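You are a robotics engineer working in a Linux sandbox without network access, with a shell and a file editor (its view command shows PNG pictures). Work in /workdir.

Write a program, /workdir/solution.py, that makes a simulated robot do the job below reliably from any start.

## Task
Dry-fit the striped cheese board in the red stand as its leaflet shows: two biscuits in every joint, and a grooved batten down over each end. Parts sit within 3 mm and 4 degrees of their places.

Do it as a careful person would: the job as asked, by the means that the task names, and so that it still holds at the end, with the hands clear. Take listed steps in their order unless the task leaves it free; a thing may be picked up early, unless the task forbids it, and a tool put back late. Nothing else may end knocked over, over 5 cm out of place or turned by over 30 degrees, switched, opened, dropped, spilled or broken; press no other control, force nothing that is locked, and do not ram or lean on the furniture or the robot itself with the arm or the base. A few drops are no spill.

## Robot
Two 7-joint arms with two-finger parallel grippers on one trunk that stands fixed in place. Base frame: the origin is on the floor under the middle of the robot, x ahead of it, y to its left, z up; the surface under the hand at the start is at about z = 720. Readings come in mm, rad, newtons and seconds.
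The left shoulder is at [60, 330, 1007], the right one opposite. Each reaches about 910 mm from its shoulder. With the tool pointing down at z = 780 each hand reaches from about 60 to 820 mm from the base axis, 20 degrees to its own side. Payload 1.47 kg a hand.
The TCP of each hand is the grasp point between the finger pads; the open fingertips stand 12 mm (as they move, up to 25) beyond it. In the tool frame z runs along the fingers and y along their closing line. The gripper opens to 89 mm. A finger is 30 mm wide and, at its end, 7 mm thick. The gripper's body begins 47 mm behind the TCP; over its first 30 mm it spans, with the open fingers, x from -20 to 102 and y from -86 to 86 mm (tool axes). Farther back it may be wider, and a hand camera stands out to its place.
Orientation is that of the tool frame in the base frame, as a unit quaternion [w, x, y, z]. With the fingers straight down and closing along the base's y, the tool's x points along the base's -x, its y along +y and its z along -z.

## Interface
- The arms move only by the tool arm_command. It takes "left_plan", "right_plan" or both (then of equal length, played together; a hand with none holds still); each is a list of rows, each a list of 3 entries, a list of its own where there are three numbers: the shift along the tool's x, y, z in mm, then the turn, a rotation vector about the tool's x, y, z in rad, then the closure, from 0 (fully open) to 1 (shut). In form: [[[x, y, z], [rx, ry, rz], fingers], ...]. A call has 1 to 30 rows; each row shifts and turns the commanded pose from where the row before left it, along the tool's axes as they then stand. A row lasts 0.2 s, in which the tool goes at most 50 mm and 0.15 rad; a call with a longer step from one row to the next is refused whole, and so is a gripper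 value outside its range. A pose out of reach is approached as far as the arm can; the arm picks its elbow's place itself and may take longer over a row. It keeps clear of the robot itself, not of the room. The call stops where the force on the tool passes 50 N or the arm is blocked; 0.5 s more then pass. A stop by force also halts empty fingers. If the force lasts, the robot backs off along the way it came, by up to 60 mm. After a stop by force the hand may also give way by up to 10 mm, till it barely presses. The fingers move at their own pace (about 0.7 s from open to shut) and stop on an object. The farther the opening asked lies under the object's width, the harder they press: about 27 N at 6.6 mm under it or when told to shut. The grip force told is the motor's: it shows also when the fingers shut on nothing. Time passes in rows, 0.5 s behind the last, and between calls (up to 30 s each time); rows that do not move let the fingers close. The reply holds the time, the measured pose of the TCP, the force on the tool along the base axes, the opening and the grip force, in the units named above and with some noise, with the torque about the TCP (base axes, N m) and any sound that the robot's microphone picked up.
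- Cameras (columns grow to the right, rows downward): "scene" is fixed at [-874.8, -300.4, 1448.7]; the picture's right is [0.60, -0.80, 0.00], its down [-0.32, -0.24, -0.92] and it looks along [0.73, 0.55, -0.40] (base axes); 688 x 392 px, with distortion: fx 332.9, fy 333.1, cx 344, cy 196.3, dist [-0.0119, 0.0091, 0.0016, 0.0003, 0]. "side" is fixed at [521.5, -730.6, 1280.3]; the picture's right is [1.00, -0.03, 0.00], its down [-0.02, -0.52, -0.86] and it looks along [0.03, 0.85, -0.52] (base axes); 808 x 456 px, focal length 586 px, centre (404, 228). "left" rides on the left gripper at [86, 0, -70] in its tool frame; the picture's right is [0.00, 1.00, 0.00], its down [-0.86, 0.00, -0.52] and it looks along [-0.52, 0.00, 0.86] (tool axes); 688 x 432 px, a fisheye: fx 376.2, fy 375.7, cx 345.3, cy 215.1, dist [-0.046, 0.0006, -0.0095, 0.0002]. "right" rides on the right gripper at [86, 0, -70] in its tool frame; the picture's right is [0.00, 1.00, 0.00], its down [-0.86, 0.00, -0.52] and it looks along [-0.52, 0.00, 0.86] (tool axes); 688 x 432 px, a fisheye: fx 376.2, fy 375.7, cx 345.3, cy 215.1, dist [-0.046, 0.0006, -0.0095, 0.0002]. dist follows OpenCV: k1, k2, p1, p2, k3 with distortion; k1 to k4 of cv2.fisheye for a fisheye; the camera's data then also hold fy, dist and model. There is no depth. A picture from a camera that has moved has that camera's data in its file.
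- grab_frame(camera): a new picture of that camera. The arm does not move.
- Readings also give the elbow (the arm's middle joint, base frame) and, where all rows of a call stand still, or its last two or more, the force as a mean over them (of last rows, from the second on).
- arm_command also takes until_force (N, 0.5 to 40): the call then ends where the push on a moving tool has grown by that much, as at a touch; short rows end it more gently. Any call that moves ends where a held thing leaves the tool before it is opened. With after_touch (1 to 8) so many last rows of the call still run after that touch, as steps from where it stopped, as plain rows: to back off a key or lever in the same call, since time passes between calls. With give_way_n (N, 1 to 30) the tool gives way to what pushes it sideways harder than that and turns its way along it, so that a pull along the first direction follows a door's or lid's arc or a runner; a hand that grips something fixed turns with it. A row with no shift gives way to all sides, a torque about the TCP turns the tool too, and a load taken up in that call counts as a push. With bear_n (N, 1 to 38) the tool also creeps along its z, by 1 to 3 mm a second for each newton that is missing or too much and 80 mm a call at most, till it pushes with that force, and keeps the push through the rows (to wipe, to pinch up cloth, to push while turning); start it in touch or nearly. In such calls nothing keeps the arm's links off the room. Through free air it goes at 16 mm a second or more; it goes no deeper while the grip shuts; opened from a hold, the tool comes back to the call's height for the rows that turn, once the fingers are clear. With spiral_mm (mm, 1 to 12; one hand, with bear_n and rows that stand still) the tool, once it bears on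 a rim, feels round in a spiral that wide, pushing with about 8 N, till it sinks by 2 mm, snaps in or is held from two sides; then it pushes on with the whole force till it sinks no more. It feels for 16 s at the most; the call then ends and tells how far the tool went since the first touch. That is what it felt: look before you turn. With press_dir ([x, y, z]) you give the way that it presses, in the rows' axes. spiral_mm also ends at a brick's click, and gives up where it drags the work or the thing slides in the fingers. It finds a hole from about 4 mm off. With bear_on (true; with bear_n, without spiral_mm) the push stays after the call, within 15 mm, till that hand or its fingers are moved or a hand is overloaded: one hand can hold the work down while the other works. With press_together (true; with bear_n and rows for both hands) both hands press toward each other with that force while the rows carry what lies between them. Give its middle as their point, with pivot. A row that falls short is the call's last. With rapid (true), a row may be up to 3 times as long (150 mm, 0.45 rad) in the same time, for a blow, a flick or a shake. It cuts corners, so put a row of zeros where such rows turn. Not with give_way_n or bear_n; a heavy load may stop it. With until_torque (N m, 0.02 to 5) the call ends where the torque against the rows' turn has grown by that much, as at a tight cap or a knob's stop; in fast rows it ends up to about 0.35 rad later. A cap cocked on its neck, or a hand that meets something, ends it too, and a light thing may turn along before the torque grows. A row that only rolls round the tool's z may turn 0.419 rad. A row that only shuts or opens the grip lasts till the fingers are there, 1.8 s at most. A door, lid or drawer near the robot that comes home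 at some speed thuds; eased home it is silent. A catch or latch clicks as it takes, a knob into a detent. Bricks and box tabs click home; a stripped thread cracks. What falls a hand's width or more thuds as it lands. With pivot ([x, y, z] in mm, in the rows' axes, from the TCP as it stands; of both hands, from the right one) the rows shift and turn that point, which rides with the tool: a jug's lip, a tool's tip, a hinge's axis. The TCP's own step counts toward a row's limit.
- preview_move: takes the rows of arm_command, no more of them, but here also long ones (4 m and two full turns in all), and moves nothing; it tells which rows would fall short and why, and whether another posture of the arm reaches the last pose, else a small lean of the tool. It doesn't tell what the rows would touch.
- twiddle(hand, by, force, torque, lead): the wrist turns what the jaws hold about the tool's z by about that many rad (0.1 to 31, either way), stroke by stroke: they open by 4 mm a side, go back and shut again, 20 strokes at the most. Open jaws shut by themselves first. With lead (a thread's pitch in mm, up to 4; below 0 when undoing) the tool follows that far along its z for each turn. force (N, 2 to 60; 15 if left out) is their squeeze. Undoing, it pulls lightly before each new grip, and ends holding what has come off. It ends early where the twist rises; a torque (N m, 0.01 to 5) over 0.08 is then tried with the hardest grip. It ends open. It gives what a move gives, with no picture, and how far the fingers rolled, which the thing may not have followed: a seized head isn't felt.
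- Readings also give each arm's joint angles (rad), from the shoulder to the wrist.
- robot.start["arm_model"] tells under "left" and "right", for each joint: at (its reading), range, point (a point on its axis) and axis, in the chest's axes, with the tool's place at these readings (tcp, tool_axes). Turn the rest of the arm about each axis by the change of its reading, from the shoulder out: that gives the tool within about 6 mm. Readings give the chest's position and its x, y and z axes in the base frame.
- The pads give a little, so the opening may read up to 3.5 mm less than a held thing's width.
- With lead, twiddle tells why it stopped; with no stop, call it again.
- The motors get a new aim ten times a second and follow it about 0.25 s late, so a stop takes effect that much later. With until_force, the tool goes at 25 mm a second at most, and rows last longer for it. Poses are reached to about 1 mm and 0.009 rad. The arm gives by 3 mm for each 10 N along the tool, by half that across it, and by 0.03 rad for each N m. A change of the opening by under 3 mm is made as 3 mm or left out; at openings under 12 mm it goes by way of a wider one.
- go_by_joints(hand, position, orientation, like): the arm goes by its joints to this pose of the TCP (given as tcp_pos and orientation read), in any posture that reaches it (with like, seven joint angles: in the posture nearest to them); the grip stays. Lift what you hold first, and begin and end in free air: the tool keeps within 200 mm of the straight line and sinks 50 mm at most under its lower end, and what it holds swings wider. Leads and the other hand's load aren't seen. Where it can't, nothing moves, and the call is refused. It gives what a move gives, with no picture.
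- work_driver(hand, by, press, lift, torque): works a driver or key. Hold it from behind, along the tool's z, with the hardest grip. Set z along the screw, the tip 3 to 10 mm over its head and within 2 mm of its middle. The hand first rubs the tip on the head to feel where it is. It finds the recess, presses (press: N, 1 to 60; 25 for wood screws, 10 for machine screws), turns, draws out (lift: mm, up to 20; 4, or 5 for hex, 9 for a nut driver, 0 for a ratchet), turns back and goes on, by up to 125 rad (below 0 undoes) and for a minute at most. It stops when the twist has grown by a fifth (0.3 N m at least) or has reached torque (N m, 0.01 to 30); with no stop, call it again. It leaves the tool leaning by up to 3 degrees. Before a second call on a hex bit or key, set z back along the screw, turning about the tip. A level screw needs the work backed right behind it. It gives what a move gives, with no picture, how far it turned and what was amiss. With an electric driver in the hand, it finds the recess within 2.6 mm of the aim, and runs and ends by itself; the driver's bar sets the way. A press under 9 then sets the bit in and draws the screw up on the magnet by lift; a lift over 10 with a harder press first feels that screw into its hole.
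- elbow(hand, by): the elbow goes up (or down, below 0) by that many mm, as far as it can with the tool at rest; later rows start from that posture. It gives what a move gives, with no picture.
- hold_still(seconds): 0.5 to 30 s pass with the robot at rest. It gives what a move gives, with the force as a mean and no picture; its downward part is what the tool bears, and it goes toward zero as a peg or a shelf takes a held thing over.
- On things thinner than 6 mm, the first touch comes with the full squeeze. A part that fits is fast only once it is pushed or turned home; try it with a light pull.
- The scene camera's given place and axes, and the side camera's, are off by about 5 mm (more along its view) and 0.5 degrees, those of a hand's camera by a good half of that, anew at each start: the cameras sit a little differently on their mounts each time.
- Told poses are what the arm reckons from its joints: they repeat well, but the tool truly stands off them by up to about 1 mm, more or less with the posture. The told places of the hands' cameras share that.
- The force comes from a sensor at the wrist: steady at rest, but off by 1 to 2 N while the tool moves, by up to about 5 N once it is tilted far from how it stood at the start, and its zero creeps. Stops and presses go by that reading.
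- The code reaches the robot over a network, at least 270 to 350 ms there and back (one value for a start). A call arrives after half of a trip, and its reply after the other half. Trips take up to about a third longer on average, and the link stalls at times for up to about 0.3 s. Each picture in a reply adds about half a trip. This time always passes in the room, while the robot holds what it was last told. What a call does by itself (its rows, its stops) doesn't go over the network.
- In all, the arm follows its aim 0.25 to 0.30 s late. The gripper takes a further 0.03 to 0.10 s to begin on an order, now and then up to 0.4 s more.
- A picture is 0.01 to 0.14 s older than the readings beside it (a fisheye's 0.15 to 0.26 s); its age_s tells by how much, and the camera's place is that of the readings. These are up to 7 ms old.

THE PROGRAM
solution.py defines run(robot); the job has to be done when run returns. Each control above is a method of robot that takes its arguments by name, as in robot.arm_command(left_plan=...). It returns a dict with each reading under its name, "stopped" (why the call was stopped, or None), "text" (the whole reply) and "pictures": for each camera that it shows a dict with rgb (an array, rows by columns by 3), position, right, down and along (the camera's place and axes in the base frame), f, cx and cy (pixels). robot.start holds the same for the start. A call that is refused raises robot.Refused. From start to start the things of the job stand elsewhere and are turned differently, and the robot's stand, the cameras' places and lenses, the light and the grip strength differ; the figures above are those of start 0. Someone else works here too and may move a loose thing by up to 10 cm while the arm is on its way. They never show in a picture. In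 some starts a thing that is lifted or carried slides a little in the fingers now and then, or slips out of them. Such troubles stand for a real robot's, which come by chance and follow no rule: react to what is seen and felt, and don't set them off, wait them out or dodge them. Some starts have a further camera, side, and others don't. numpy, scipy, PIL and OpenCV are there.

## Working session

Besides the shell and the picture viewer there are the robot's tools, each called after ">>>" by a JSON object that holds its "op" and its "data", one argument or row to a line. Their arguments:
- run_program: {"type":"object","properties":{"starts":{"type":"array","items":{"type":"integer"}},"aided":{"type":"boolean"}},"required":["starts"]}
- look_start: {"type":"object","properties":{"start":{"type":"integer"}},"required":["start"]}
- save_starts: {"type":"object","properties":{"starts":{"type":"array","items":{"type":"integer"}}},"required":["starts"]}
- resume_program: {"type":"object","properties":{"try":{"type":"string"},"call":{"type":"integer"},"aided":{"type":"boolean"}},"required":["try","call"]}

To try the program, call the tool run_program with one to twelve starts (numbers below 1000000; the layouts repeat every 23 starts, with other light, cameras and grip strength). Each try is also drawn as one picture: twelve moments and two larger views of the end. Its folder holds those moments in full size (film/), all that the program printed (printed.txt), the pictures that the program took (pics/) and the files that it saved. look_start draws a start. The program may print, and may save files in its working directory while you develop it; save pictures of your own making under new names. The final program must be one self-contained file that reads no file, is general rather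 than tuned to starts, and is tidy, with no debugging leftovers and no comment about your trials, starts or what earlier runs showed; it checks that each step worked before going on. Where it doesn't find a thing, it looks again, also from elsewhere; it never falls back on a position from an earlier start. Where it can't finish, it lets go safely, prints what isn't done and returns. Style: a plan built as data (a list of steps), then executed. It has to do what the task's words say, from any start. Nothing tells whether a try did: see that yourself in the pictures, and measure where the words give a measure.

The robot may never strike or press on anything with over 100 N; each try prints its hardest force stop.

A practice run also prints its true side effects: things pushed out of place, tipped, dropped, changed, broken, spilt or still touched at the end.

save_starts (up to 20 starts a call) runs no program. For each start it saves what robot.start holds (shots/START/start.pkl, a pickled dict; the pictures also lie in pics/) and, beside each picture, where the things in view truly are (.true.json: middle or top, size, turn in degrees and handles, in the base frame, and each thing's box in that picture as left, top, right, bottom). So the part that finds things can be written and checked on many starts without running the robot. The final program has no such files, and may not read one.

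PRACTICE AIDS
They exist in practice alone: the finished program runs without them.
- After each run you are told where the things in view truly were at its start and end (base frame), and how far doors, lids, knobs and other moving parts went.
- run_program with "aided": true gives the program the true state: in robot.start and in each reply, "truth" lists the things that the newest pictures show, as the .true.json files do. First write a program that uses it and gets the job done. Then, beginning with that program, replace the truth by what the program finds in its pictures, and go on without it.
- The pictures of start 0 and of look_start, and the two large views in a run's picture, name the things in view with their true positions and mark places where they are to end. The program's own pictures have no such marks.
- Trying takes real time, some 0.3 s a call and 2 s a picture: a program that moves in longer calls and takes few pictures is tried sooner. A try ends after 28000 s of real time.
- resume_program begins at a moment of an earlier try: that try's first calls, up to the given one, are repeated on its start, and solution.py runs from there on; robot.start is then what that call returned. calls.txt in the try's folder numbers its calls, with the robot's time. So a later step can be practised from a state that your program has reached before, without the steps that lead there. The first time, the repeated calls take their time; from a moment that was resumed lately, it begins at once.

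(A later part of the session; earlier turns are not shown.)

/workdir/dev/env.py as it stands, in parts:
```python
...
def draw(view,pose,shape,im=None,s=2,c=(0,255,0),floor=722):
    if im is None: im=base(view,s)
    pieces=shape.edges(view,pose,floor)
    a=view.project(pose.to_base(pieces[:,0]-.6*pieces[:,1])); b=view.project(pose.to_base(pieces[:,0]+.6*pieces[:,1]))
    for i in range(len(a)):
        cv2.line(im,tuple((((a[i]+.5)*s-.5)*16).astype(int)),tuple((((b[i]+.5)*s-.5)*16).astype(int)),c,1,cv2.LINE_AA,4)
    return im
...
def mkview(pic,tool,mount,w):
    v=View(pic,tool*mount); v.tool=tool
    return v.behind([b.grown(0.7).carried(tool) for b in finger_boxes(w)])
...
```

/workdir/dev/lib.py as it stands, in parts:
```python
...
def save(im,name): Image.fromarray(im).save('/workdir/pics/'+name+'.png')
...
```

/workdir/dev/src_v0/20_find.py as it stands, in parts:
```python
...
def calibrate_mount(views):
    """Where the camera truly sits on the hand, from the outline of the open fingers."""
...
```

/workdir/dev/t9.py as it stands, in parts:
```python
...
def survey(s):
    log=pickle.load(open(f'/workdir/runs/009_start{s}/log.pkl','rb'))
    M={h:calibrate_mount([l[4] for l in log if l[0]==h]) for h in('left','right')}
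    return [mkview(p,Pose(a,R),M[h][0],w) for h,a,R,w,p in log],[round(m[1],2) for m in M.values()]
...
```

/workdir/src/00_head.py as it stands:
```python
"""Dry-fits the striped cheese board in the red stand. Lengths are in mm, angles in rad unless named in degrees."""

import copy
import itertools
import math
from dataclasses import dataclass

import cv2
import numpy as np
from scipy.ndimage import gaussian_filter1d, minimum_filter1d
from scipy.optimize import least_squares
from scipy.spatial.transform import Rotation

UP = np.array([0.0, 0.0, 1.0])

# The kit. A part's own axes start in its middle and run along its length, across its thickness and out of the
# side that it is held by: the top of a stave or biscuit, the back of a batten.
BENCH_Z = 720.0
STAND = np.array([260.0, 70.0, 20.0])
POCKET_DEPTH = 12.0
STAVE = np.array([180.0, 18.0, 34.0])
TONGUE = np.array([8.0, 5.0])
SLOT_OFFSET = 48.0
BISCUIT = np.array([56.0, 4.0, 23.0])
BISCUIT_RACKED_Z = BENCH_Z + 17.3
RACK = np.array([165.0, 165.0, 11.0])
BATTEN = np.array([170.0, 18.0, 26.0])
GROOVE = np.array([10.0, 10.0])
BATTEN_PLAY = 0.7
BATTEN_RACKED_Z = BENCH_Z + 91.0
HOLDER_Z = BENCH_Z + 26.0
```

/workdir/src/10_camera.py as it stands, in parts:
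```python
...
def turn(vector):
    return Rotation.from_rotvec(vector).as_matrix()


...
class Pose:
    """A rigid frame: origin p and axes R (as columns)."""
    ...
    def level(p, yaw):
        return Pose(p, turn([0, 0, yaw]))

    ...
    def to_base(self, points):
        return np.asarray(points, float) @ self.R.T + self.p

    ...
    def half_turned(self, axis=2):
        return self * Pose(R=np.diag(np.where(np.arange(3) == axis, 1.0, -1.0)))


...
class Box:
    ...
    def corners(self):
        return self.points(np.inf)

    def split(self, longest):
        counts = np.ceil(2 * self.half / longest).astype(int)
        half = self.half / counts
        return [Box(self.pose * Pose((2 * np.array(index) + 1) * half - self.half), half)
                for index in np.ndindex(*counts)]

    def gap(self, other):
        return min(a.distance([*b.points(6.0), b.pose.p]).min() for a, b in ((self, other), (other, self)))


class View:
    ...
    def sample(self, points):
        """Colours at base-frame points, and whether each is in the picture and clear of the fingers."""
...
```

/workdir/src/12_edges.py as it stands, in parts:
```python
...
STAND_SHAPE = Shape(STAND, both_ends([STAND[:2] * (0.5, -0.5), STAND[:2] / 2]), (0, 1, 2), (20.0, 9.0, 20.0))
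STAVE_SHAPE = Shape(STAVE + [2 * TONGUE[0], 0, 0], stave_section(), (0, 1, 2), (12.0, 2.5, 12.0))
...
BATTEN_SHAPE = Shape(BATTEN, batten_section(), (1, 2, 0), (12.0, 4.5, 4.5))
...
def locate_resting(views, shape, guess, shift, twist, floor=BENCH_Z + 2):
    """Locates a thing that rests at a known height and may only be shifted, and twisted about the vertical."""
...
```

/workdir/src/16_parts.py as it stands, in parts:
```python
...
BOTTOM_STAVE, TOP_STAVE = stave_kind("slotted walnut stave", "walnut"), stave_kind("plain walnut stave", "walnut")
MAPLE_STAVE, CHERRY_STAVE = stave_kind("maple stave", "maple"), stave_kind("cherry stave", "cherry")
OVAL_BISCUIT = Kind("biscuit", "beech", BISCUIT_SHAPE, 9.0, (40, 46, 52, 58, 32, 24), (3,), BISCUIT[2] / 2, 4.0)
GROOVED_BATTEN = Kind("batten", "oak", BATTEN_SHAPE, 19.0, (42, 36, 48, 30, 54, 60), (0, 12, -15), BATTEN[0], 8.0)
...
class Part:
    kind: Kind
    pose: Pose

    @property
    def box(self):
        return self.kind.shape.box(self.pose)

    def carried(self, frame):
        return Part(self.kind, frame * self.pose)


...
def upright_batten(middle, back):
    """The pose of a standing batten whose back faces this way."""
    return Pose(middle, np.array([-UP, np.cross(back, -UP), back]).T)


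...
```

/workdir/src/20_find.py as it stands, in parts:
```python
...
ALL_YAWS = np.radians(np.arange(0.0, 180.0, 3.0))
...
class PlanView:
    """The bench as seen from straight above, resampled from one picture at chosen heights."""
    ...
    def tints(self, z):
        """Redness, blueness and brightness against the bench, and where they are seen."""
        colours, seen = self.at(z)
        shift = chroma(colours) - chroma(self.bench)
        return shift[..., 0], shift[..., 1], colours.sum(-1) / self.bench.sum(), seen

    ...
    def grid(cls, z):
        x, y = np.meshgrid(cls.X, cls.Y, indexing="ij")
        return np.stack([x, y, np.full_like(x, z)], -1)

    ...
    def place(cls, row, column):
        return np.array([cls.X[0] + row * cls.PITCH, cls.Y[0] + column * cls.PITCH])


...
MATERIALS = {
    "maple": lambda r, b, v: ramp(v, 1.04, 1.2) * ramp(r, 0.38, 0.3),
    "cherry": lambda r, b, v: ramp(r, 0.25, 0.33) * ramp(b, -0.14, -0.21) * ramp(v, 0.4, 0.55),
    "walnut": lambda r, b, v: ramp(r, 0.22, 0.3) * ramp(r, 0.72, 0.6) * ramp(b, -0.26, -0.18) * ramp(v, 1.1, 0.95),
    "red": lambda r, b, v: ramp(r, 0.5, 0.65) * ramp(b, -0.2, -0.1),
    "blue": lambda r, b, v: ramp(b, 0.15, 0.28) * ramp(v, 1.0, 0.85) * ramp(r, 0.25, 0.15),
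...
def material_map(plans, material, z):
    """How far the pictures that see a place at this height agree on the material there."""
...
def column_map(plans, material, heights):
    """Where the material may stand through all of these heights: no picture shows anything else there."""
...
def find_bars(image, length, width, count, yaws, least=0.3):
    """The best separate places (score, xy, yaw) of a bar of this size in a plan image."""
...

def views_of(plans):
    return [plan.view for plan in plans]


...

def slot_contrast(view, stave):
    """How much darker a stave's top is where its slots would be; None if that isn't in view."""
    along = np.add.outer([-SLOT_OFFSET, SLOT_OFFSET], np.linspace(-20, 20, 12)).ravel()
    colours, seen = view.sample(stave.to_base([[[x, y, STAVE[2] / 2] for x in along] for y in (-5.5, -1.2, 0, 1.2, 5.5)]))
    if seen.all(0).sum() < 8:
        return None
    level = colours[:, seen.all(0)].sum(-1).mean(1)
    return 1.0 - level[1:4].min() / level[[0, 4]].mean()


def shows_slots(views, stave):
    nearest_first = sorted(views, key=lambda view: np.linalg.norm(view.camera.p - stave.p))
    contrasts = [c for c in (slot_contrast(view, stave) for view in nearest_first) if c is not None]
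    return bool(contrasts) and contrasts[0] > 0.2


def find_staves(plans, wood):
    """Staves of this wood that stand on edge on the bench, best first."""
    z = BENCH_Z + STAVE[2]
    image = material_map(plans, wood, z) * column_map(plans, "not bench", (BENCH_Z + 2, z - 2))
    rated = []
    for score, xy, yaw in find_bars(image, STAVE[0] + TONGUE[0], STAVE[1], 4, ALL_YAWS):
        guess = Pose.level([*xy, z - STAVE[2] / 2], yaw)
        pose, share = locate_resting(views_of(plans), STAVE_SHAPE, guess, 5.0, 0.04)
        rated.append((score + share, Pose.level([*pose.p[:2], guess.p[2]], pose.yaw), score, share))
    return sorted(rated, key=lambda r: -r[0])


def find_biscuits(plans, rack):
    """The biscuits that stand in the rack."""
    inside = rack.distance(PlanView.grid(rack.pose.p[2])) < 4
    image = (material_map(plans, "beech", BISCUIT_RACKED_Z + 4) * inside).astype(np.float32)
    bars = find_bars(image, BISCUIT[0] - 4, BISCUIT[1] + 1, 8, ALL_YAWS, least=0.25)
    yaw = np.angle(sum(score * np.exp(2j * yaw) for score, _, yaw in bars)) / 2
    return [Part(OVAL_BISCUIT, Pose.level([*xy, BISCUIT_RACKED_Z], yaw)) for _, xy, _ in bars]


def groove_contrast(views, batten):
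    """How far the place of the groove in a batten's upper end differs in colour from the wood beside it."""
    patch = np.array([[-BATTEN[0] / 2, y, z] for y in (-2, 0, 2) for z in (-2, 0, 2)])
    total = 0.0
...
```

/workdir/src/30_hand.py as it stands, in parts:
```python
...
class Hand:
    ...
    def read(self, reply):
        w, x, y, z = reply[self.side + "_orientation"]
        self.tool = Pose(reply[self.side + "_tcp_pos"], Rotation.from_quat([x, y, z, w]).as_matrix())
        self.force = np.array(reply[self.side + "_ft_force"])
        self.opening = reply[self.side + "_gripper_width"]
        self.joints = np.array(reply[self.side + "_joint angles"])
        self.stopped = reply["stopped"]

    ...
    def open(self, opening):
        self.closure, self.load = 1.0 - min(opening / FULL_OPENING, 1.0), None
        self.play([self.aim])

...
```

View /workdir/pics/a.png

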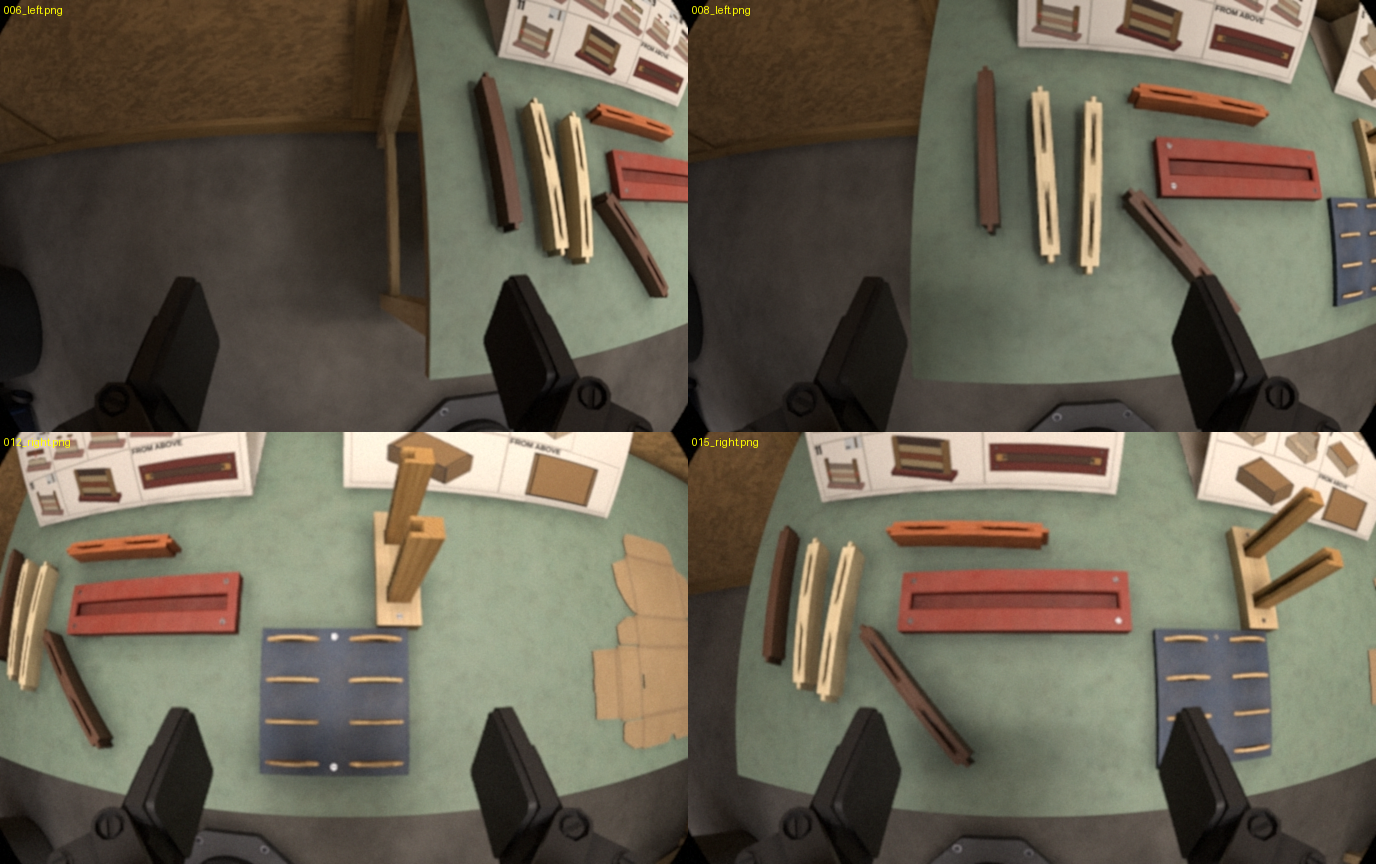

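```bash
cd /workdir && cat > /tmp/d.py <<'E'
sys_argv=None
exec(open('/workdir/dev/t9.py').read().split("if __name__")[0])
ims=[]
for s in(3,20):
    V,q=survey(s); plans=[PlanView(v) for v in V]
    B=find_bars(material_map(plans,"red",740),260,70,1,ALL_YAWS,least=0.2); print(B)
    g=Pose.level([*B[0][1],730],B[0][2])
    for fl in(738,735,722):
        p,q=locate_resting(V,STAND_SHAPE,g,4,.03,fl); print(fl,p.p,np.degrees(p.yaw),q)
    for v in V[1:]:
        p1,q=locate_resting([v],STAND_SHAPE,g,4,.03,735); print('  one',p1.p,np.degrees(p1.yaw),q)
    ims.append(hst([draw(V[3],p,STAND_SHAPE)[150:550,300:1000],draw(V[1],p,STAND_SHAPE)[150:550,670:1370]]))
save(vst(ims),'a')
E
python3 /tmp/d.py
```

```text
[(0.9220612645149231, array([722., -98.]), np.float64(1.5707963267948966))]
738 [722. -98. 730.] 89.99999999999999 0.0
735 [ 724.25 -100.75  727.94] 89.90784854063307 0.9464285714285714
722 [ 724.23 -100.75  727.97] 89.91247470697864 0.9375
  one [723.9  -99.16 729.59] 90.03779100201507 1.0
  one [ 724.24 -101.08  728.47] 89.8464278130123 1.0
  one [ 723.87 -100.9   728.49] 89.88913086960916 1.0
[(0.9022365212440491, array([722.,  52.]), np.float64(1.5707963267948966))]
738 [722.  52. 730.] 89.99999999999999 0.0
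735 [725.23  50.94 726.98] 90.029678166625 0.921875
722 [725.21  50.92 727.  ] 90.02415939708472 0.9
  one [724.56  51.55 728.81] 90.07176166405051 1.0
  one [724.78  48.87 728.78] 89.96047389444234 1.0
  one [724.6   49.94 728.73] 90.09630522570603 0.9230769230769231
```

View /workdir/pics/a.png

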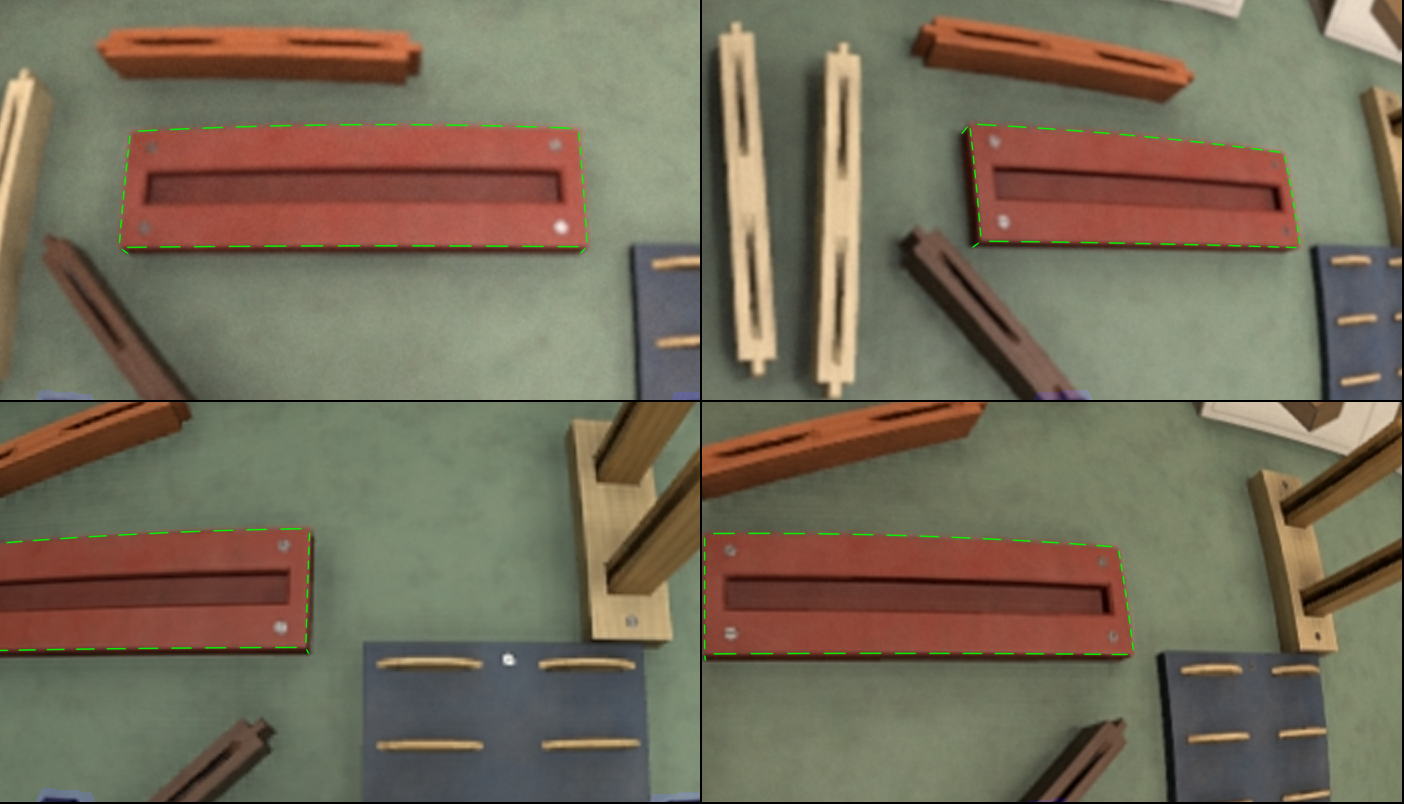

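```bash
cd /workdir
python3 - <<'E'
s=open('/workdir/src/20_find.py').read()
a=s.index('def views_of')
s=s[:a]+'''def slot_contrast(view, stave):
    """How much darker a stave's top is where its slots would be; None if that isn't in view."""
    along = np.add.outer([-SLOT_OFFSET, SLOT_OFFSET], np.linspace(-20, 20, 12)).ravel()
    lines = [[[x, y, STAVE[2] / 2] for x in along] for y in (-5.5, -1.2, 0, 1.2, 5.5)]
    colours, seen = view.sample(stave.to_base(lines))
    if seen.all(0).sum() < 8:
        return None
    level = colours[:, seen.all(0)].sum(-1).mean(1)
    return 1.0 - level[1:4].min() / level[[0, 4]].mean()


def groove_contrast(views, batten):
    """How far the place of the groove in a batten's upper end differs in colour from the wood beside it."""
    patch = np.array([[-BATTEN[0] / 2, y, z] for y in (-2, 0, 2) for z in (-2, 0, 2)])
    total = 0.0
    for view in views:
        colours, seen = view.sample(batten.to_base([patch + [0, 0, (GROOVE[1] - BATTEN[2]) / 2], patch + [0, 0, 2]]))
        total += seen.all() * np.abs(np.diff(np.log(colours.mean(1) + 6.0), axis=0)).sum()
    return total


class Survey:
    """What a few pictures from above show on the bench."""

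    def __init__(self, views):
        self.views, self.plans = views, [PlanView(view) for view in views]
        self.bare = np.zeros((len(PlanView.X), len(PlanView.Y)), bool)
        for plan in self.plans:
            *tints, seen = plan.tints(BENCH_Z)
            self.bare |= seen & (MATERIALS["not bench"](*tints) < 0.5)

    def bare_share(self, box, near, far):
        """How much bare bench there is between these distances from a box's footprint."""
        distance = box.distance(PlanView.grid(box.pose.p[2]))
        ring = (distance > near) & (distance < far)
        return self.bare[ring].sum() / max(ring.sum(), 1)

    def nearest_views(self, point):
        return sorted(self.views, key=lambda view: np.linalg.norm(view.camera.p - point))[:2]

    def stand(self):
        """The stand's pose, with its x to the robot's left."""
        image = material_map(self.plans, "red", BENCH_Z + STAND[2])
        for _, xy, yaw in find_bars(image, *STAND[:2], 1, ALL_YAWS, least=0.5):
            guess = Pose.level([*xy, BENCH_Z + STAND[2] / 2], yaw)
            pose, share = locate_top(self.nearest_views(guess.p), STAND_SHAPE, guess, 4.0, 0.03)
            if share > 0.5:
                return Pose.level([*pose.p[:2], guess.p[2]], pose.yaw)
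        return None

    def rack(self):
        """The blue biscuit rack, as a box."""
        blue = (material_map(self.plans, "blue", BENCH_Z + RACK[2]) > 0.4).astype(np.uint8)
        blue = cv2.morphologyEx(blue, cv2.MORPH_CLOSE, np.ones((11, 11), np.uint8))
        blue = cv2.morphologyEx(blue, cv2.MORPH_OPEN, np.ones((25, 25), np.uint8))
        contours, _ = cv2.findContours(blue, cv2.RETR_EXTERNAL, cv2.CHAIN_APPROX_SIMPLE)
        contours = [c for c in contours if 0.5 < cv2.contourArea(c) * PlanView.PITCH ** 2 / RACK[:2].prod() < 1.5]
        if not contours:
            return None
        (column, row), _, degrees = cv2.minAreaRect(max(contours, key=cv2.contourArea))
        return Box(Pose.level([*PlanView.place(row, column), BENCH_Z + RACK[2] / 2], -math.radians(degrees)), RACK / 2)

    def staves(self, wanted, taken):
        """As many of the wanted kinds of stave as stand on edge on the bench, clear of the boxes taken."""
        z, bars, staves = BENCH_Z + STAVE[2], [], []
        standing = column_map(self.plans, "not bench", (BENCH_Z + 2, z - 2))
        for wood in sorted({kind.wood for kind in wanted}):
            image = material_map(self.plans, wood, z) * standing
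            bars += [(score, wood, Pose.level([*xy, z - STAVE[2] / 2], yaw))
                     for score, xy, yaw in find_bars(image, STAVE[0] + TONGUE[0], STAVE[1], 5, ALL_YAWS, least=0.4)]
        wanted = list(wanted)
        for _, wood, guess in sorted(bars, key=lambda bar: -bar[0]):
            box, kinds = STAVE_SHAPE.box(guess), [kind for kind in wanted if kind.wood == wood]
            if not kinds or self.bare_share(box, 5, 30) < 0.3 or any(box.gap(other) < -4 for other in taken):
                continue
            views = self.nearest_views(guess.p)
            pose, _ = locate_top(views, STAVE_SHAPE, guess, 4.0, 0.04)
            pose = Pose.level([*pose.p[:2], guess.p[2]], pose.yaw)
            slots_up = next((c for c in (slot_contrast(view, pose) for view in views) if c is not None), 0.0) > 0.2
            kind = min(kinds, key=lambda k: (k is TOP_STAVE) == slots_up)
            upside_down = wood == "walnut" and (kind is TOP_STAVE) == slots_up
            staves.append(Part(kind, pose.half_turned(0) if upside_down else pose, free=True))
            wanted.remove(kind)
            taken = [*taken, box]
        return staves

    def biscuits(self, rack, count):
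        """The biscuits that stand in the rack."""
        inside = rack.distance(PlanView.grid(rack.pose.p[2])) < 4
        image = (material_map(self.plans, "beech", BISCUIT_RACKED_Z + 4) * inside).astype(np.float32)
        yaws = rack.pose.yaw + np.array([0.0, math.pi / 2])
        return [Part(OVAL_BISCUIT, Pose.level([*xy, BISCUIT_RACKED_Z], yaw))
                for _, xy, yaw in find_bars(image, BISCUIT[0] - 4, BISCUIT[1] + 1, count, yaws, least=0.25)]

    def battens(self, count):
        """The battens that stand in their holder."""
        image = column_map(self.plans, "oak", np.linspace(HOLDER_Z + 20, BATTEN_RACKED_Z + BATTEN[0] / 2 - 3, 5))
        battens = []
        for _, xy, _ in find_bars(image, BATTEN[2], BATTEN[1], 8, ALL_YAWS[::5], least=0.5):
            guesses = [upright_batten([*xy, BATTEN_RACKED_Z], turn(UP * yaw)[0]) for yaw in ALL_YAWS[::10]]
            if len(battens) == count or self.bare_share(BATTEN_SHAPE.box(guesses[0]), 30, 70) < 0.4:
                continue
            views = self.nearest_views(guesses[0].p)
            pose, share = max((locate_resting(views, BATTEN_SHAPE, guess, 5.0, 0.3, HOLDER_Z + 2) for guess in guesses),
                              key=lambda fit: fit[1])
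            if share > 0.45:
                pose = max((pose, pose.half_turned(0)), key=lambda way: groove_contrast(views, way))
                battens.append(Part(GROOVED_BATTEN, pose))
        return battens


'''
open('/workdir/src/20_find.py','w').write(s)
s=open('/workdir/src/12_edges.py').read()
s+='''def locate_top(views, shape, guess, shift, twist):
    """Locates a resting thing by the edges of its top alone."""
    return locate_resting(views, shape, guess, shift, twist, shape.box(guess).corners()[:, 2].max() - 6.0)


'''
open('/workdir/src/12_edges.py','w').write(s)
s=open('/workdir/src/16_parts.py').read()
s=s.replace('''    pose: Pose

    @property
    def box''','''    pose: Pose
    free: bool = False  # on the bare bench, and not in a rack, holder or joint

    @property
    def box''')
open('/workdir/src/16_parts.py','w').write(s)
E
sed -i 's/^RACK = .*/RACK = np.array([158.0, 158.0, 11.0])/' src/00_head.py
cat > dev/t9.py <<'E'
exec(open('/workdir/dev/env.py').read())
def survey(s):
    log=pickle.load(open(f'/workdir/runs/009_start{s}/log.pkl','rb'))
    M={h:calibrate_mount([l[4] for l in log if l[0]==h]) for h in('left','right')}
    return [mkview(p,Pose(a,R),M[h][0],w) for h,a,R,w,p in log],[float(round(m[1],2)) for m in M.values()]
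if __name__=='__main__':
  for s in map(int,sys.argv[1:]):
    V,q=survey(s); t=time.time(); S=Survey(V); st=S.stand(); rack=S.rack()
    P=S.staves([BOTTOM_STAVE,MAPLE_STAVE,MAPLE_STAVE,CHERRY_STAVE,TOP_STAVE],[]); B=S.biscuits(rack,8); T=S.battens(2)
    y0=round(st.p[1]/50)*50; x0=round((st.p[0]-725)/50)*50;  tb=np.array([[x+x0,y0-y] for x in(549,593,637,681) for y in(196,284)])
    print(s,st.p[:2].round(1),'; '.join('%s %d,%d,%d%s'%(p.kind.name[:2],*p.pose.p[:2],np.degrees(p.pose.yaw),'' if p.pose.R[2,2]>0 else ' FLIP') for p in P),'| b',len(B),max([np.linalg.norm(tb-b.pose.p[:2],axis=1).min() for b in B]).round(1),'|','; '.join('%.0f,%.0f,%d'%(p.pose.p[0],p.pose.p[1]-y0,np.degrees(math.atan2(p.pose.R[1,2],p.pose.R[0,2]))) for p in T),'%.0fs'%(time.time()-t))
    pickle.dump(dict(stand=(st.p,st.R),rack=(rack.pose.p,rack.pose.R),parts=[(p.kind.name,p.pose.p,p.pose.R,p.free) for p in P+B+T],bare=S.bare),open(f'/workdir/dev/lay{s}.pkl','wb'))
E
(python3 dev/t9.py 0 1 3 5 10 11 20 > /tmp/a.txt 2>&1 & python3 dev/t9.py 13 14 15 17 18 19 > /tmp/b.txt 2>&1; wait); cat /tmp/a.txt /tmp/b.txt
```

```text
Traceback (most recent call last):
  File "/workdir/dev/t9.py", line 10, in <module>
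    y0=round(st.p[1]/50)*50; x0=round((st.p[0]-725)/50)*50;  tb=np.array([[x+x0,y0-y] for x in(549,593,637,681) for y in(196,284)])
             ^^^^
AttributeError: 'NoneType' object has no attribute 'p'
13 [725.2  49.8] ch 818,164,74; pl 718,355,6; sl 603,61,124; ma 653,273,159; ma 684,420,7 | b 8 2.2 | 729,-310,-88; 799,-311,-91 9s
14 [725.3   0.9] pl 687,309,1; sl 549,110,85; ma 695,237,7; ma 746,367,169; ch 699,172,0 | b 8 4.1 | 730,-309,-89; 801,-309,-91 7s
Traceback (most recent call last):
  File "/workdir/dev/t9.py", line 10, in <module>
    y0=round(st.p[1]/50)*50; x0=round((st.p[0]-725)/50)*50;  tb=np.array([[x+x0,y0-y] for x in(549,593,637,681) for y in(196,284)])
             ^^^^
AttributeError: 'NoneType' object has no attribute 'p'
```

```bash
cd /workdir && cat > /tmp/d.py <<'E'
exec(open('/workdir/dev/t9.py').read().split("if __name__")[0])
ims=[]
for s in(0,15):
    V,q=survey(s); S=Survey(V)
    B=find_bars(material_map(S.plans,"red",740),260,70,1,ALL_YAWS,least=0.2); print(B)
    g=Pose.level([*B[0][1],730],B[0][2]); W=S.nearest_views(g.p)
    p,q=locate_top(W,STAND_SHAPE,g,4,.03); print(p.p,np.degrees(p.yaw),q)
    for v in W:
        p1,q=locate_top([v],STAND_SHAPE,g,4,.03); print('  one',p1.p,np.degrees(p1.yaw),q)
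    ims.append(hst([draw(v,p,STAND_SHAPE)[100:500] for v in W]))
save(vst(ims),'a')
E
python3 /tmp/d.py
```

```text
[(0.8936682343482971, array([722.,  50.]), np.float64(1.5707963267948966))]
[723.81  49.61 727.73] 90.01881440669622 0.5
  one [725.59  50.02 729.71] 89.85803396419843 1.0
  one [722.94  47.   730.44] 90.15720879197774 1.0
[(0.9094402194023132, array([724., 100.]), np.float64(1.5707963267948966))]
[723.82  99.49 730.84] 89.95146594051141 0.5
  one [725.58  99.26 730.74] 90.14559523893965 0.9615384615384616
  one [724.47 100.63 728.8 ] 89.98727236031641 1.0
```

```bash
cd /workdir && python3 - <<'E'
s=open('/workdir/src/20_find.py').read()
s=s.replace('''    def stand(self):''','''    def refined(self, shape, guess):
        """A level thing's pose from the picture that shows its top best, and the share of its edges found."""
        pose, share = max((locate_top([view], shape, guess, 4.0, 0.04) for view in self.nearest_views(guess.p)),
                          key=lambda fit: fit[1])
        return Pose.level([*pose.p[:2], guess.p[2]], pose.yaw), share

    def stand(self):''')
s=s.replace('''            guess = Pose.level([*xy, BENCH_Z + STAND[2] / 2], yaw)
            pose, share = locate_top(self.nearest_views(guess.p), STAND_SHAPE, guess, 4.0, 0.03)
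            if share > 0.5:
                return Pose.level([*pose.p[:2], guess.p[2]], pose.yaw)
''','''            pose, share = self.refined(STAND_SHAPE, Pose.level([*xy, BENCH_Z + STAND[2] / 2], yaw))
            if share > 0.5:
                return pose
''')
s=s.replace('''            views = self.nearest_views(guess.p)
            pose, _ = locate_top(views, STAVE_SHAPE, guess, 4.0, 0.04)
            pose = Pose.level([*pose.p[:2], guess.p[2]], pose.yaw)
            slots_up = next((c for c in (slot_contrast(view, pose) for view in views) if c is not None), 0.0) > 0.2
''','''            pose, _ = self.refined(STAVE_SHAPE, guess)
            contrasts = [slot_contrast(view, pose) for view in self.nearest_views(pose.p)]
            slots_up = next((contrast for contrast in contrasts if contrast is not None), 0.0) > 0.2
''')
open('/workdir/src/20_find.py','w').write(s)
E
(python3 dev/t9.py 0 1 3 5 10 11 20 > /tmp/a.txt 2>&1 & python3 dev/t9.py 13 14 15 17 18 19 > /tmp/b.txt 2>&1; wait); cat /tmp/a.txt /tmp/b.txt
```

```text
0 [725.6  50. ] pl 690,370,0; sl 645,319,0; ma 685,269,0; ch 625,190,21; ma 658,429,-1 | b 8 20.5 | 729,-310,-88; 799,-311,-91 9s
1 [725.1 -49. ] pl 762,288,11; sl 798,1,96; ma 618,210,176; ma 504,-53,84; ch 593,-41,72 | b 8 2.2 | 731,-309,-89; 801,-310,-89 8s
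3 [ 723.9 -100.9] ch 807,-43,86; sl 618,8,41; ma 703,110,176; ma 715,158,2; pl 745,221,3 | b 8 2.2 | 729,-310,-91; 799,-311,-91 9s
5 [724.4  47.2] sl 683,312,0; ch 793,117,89; pl 678,387,16; ma 587,152,48; ma 689,265,174 | b 8 2.2 | 730,-310,-88; 800,-310,-92 9s
10 [724.7   0.8] pl 657,301,5; ch 819,41,63; sl 681,213,25; ma 574,43,60; ma 677,362,9 | b 8 19.2 | 730,-310,-89; 800,-310,-82 8s
11 [ 725.3 -100.1] pl 685,234,15; sl 539,-73,94; ma 710,130,17; ma 542,173,101; ch 642,-72,77 | b 8 19.2 | 729,-309,-89; 799,-309,-90 8s
20 [724.6  51.5] ch 822,97,106; sl 582,12,131; pl 604,352,6; ma 644,418,169; ma 597,244,153 | b 8 2.2 | 730,-311,-88; 800,-311,-91 5s
13 [724.7  50. ] ch 818,164,74; pl 717,354,6; sl 603,61,124; ma 653,273,159; ma 684,420,7 | b 8 2.2 | 729,-310,-88; 799,-311,-91 9s
14 [724.8   0.7] pl 687,309,1; sl 549,110,84; ma 695,237,7; ma 747,368,169; ch 699,172,0 | b 8 4.1 | 730,-309,-89; 801,-309,-91 8s
15 [724.5 100.6] pl 605,380,175; ch 826,109,92; sl 737,314,167; ma 592,119,78; ma 702,459,168 | b 8 1.0 | 800,-310,-91; 730,-310,-88 8s
17 [724.7  51.6] pl 690,405,15; sl 687,313,178; ma 691,216,13; ma 541,267,98; ch 623,25,92 | b 8 2.2 | 729,-310,-89; 799,-311,-91 8s
18 [724.1   0.2] pl 675,304,8; sl 716,246,0; ma 576,-10,121; ch 730,181,165; ma 780,370,170 | b 8 2.2 | 729,-310,-89; 798,-310,-81 8s
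19 [775.6   0.6] sl 751,256,178; pl 649,303,2; ma 711,192,163; ma 696,368,8; ch 619,-32,46 | b 8 19.2 | 780,-310,-89; 850,-309,-79 8s
```

```bash
cd /workdir && cat > /tmp/d.py <<'E'
exec(open('/workdir/dev/t9.py').read().split("if __name__")[0])
ims=[]
for s in(0,10,11,19):
    V,q=survey(s); S=Survey(V); rack=S.rack()
    inside = rack.distance(PlanView.grid(rack.pose.p[2])) < 4
    image = (material_map(S.plans, "beech", BISCUIT_RACKED_Z + 4) * inside).astype(np.float32)
    print(np.degrees(rack.pose.yaw),[(round(a,2),b.tolist(),round(np.degrees(c))) for a,b,c in find_bars(image,52,5,10,rack.pose.yaw + np.array([0.0, math.pi / 2]),0.1)])
    r,c=int((rack.pose.p[0]-440)/2),int((rack.pose.p[1]+620)/2)
    ims.append(cv2.resize(np.dstack([image[r-50:r+50,c-50:c+50]*255]*3).astype(np.uint8),None,fx=3,fy=3))
save(hst(ims),'a')
E
python3 /tmp/d.py
```

```text
-89.99999999999999 [(0.86, [680.0, -234.0], -90), (0.77, [548.0, -234.0], -90), (0.76, [636.0, -234.0], -90), (0.75, [592.0, -234.0], -90), (0.73, [680.0, -146.0], -90), (0.7, [696.0, -248.0], -90), (0.69, [548.0, -146.0], -90), (0.67, [636.0, -146.0], -90), (0.59, [592.0, -146.0], -90)]
-89.99999999999999 [(0.85, [680.0, -194.0], -90), (0.81, [680.0, -282.0], -90), (0.8, [636.0, -194.0], -90), (0.76, [548.0, -194.0], -90), (0.76, [550.0, -282.0], -90), (0.76, [592.0, -194.0], -90), (0.75, [636.0, -282.0], -90), (0.74, [696.0, -296.0], -90), (0.68, [594.0, -282.0], -90)]
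-89.99999999999999 [(0.86, [680.0, -382.0], -90), (0.84, [550.0, -382.0], -90), (0.84, [550.0, -296.0], -90), (0.83, [680.0, -294.0], -90), (0.81, [636.0, -382.0], -90), (0.79, [592.0, -384.0], -90), (0.76, [636.0, -294.0], -90), (0.74, [696.0, -396.0], -90), (0.7, [594.0, -296.0], -90), (0.1, [658.0, -274.0], 0)]
-89.99999999999999 [(0.81, [730.0, -196.0], -90), (0.8, [730.0, -282.0], -90), (0.79, [688.0, -194.0], -90), (0.77, [688.0, -282.0], -90), (0.74, [644.0, -282.0], -90), (0.74, [644.0, -196.0], -90), (0.72, [746.0, -296.0], -90), (0.69, [600.0, -194.0], -90), (0.62, [600.0, -282.0], -90)]
```

View /workdir/pics/a.png

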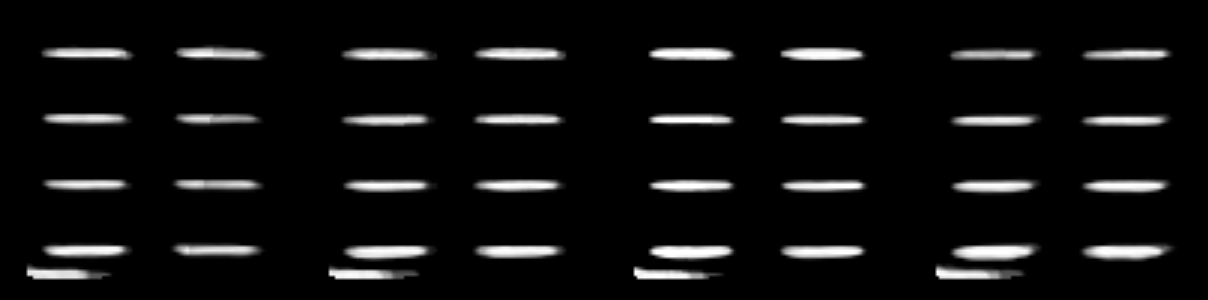

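```bash
cd /workdir && ls -la . src dev | head -120 && cat dev/build.sh && wc -l src/*
```

```text
.:
total 80
drwxr-xr-x  8 agent agent  4096 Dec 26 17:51 .
drwxr-xr-x 22 root  root   4096 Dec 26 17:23 ..
drwxr-xr-x  3 agent agent  4096 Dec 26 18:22 dev
drwxr-xr-x  2 agent agent  4096 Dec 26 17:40 pics
drwxr-xr-x 25 agent agent  4096 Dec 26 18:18 runs
drwxr-xr-x 25 agent agent  4096 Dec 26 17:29 shots
-rw-r--r--  1 agent agent 40755 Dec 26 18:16 solution.py
drwxr-xr-x  2 agent agent  4096 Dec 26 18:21 src
drwxr-xr-x  3 agent agent  4096 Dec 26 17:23 start0
-rw-r--r--  1 agent agent   908 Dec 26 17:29 survey.py

dev:
total 2296
drwxr-xr-x 3 agent agent   4096 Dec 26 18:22 .
drwxr-xr-x 8 agent agent   4096 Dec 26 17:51 ..
-rwxr-xr-x 1 agent agent    174 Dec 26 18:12 build.sh
-rw-r--r-- 1 agent agent   2017 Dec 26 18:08 env.py
-rw-r--r-- 1 agent agent    240 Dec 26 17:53 foff.npy
-rw-r--r-- 1 agent agent   2535 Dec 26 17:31 kin.py
-rw-r--r-- 1 agent agent 169498 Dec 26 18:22 lay0.pkl
-rw-r--r-- 1 agent agent 169498 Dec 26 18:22 lay1.pkl
-rw-r--r-- 1 agent agent 169498 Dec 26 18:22 lay10.pkl
-rw-r--r-- 1 agent agent 169498 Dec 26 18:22 lay11.pkl
-rw-r--r-- 1 agent agent 169498 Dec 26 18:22 lay13.pkl
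-rw-r--r-- 1 agent agent 169498 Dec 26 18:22 lay14.pkl
-rw-r--r-- 1 agent agent 169498 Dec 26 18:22 lay15.pkl
-rw-r--r-- 1 agent agent 169498 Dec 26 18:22 lay17.pkl
-rw-r--r-- 1 agent agent 169498 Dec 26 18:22 lay18.pkl
-rw-r--r-- 1 agent agent 169498 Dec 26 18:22 lay19.pkl
-rw-r--r-- 1 agent agent 169498 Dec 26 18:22 lay20.pkl
-rw-r--r-- 1 agent agent 169498 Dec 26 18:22 lay3.pkl
-rw-r--r-- 1 agent agent 169498 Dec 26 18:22 lay5.pkl
-rw-r--r-- 1 agent agent   2974 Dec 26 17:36 lib.py
-rw-r--r-- 1 agent agent    850 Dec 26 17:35 mont.py
-rw-r--r-- 1 agent agent  10629 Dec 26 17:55 old_find.py
drwxr-xr-x 2 agent agent   4096 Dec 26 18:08 src_v0
-rw-r--r-- 1 agent agent   1694 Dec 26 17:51 t1.py
-rw-r--r-- 1 agent agent    550 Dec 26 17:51 t2.py
-rw-r--r-- 1 agent agent    804 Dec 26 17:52 t3.py
-rw-r--r-- 1 agent agent   3649 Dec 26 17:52 t4.py
-rw-r--r-- 1 agent agent    731 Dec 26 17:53 t5.py
-rw-r--r-- 1 agent agent    825 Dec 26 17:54 t6.py
-rw-r--r-- 1 agent agent   1198 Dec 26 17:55 t7.py
-rw-r--r-- 1 agent agent   2310 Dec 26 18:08 t8.py
-rw-r--r-- 1 agent agent   1275 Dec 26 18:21 t9.py
-rw-r--r-- 1 agent agent   2035 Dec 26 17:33 x1.py
-rw-r--r-- 1 agent agent   1926 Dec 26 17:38 x2.py
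-rw-r--r-- 1 agent agent   2100 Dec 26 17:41 x3.py
-rw-r--r-- 1 agent agent   1694 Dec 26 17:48 x4.py
-rw-r--r-- 1 agent agent   1676 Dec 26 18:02 x5.py
-rw-r--r-- 1 agent agent    619 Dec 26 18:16 x6.py
-rw-r--r-- 1 agent agent   2221 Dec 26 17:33 xbase.py

src:
total 64
drwxr-xr-x 2 agent agent  4096 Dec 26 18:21 .
drwxr-xr-x 8 agent agent  4096 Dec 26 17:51 ..
-rw-r--r-- 1 agent agent  1015 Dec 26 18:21 00_head.py
-rw-r--r-- 1 agent agent  4710 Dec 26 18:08 10_camera.py
-rw-r--r-- 1 agent agent 10363 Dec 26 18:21 12_edges.py
-rw-r--r-- 1 agent agent  2719 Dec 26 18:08 14_gripper.py
-rw-r--r-- 1 agent agent  2545 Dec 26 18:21 16_parts.py
-rw-r--r-- 1 agent agent 11144 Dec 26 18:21 20_find.py
-rw-r--r-- 1 agent agent  9843 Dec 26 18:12 30_hand.py
#!/bin/bash
# dev/build.sh [harness.py]
cd /workdir; cat src/*.py > solution.py; for f in "$@"; do cat $f >> solution.py; done; python3 -c "exec(open('solution.py').read())"
   32 src/00_head.py
  129 src/10_camera.py
  207 src/12_edges.py
   50 src/14_gripper.py
   65 src/16_parts.py
  220 src/20_find.py
  205 src/30_hand.py
  908 total
```

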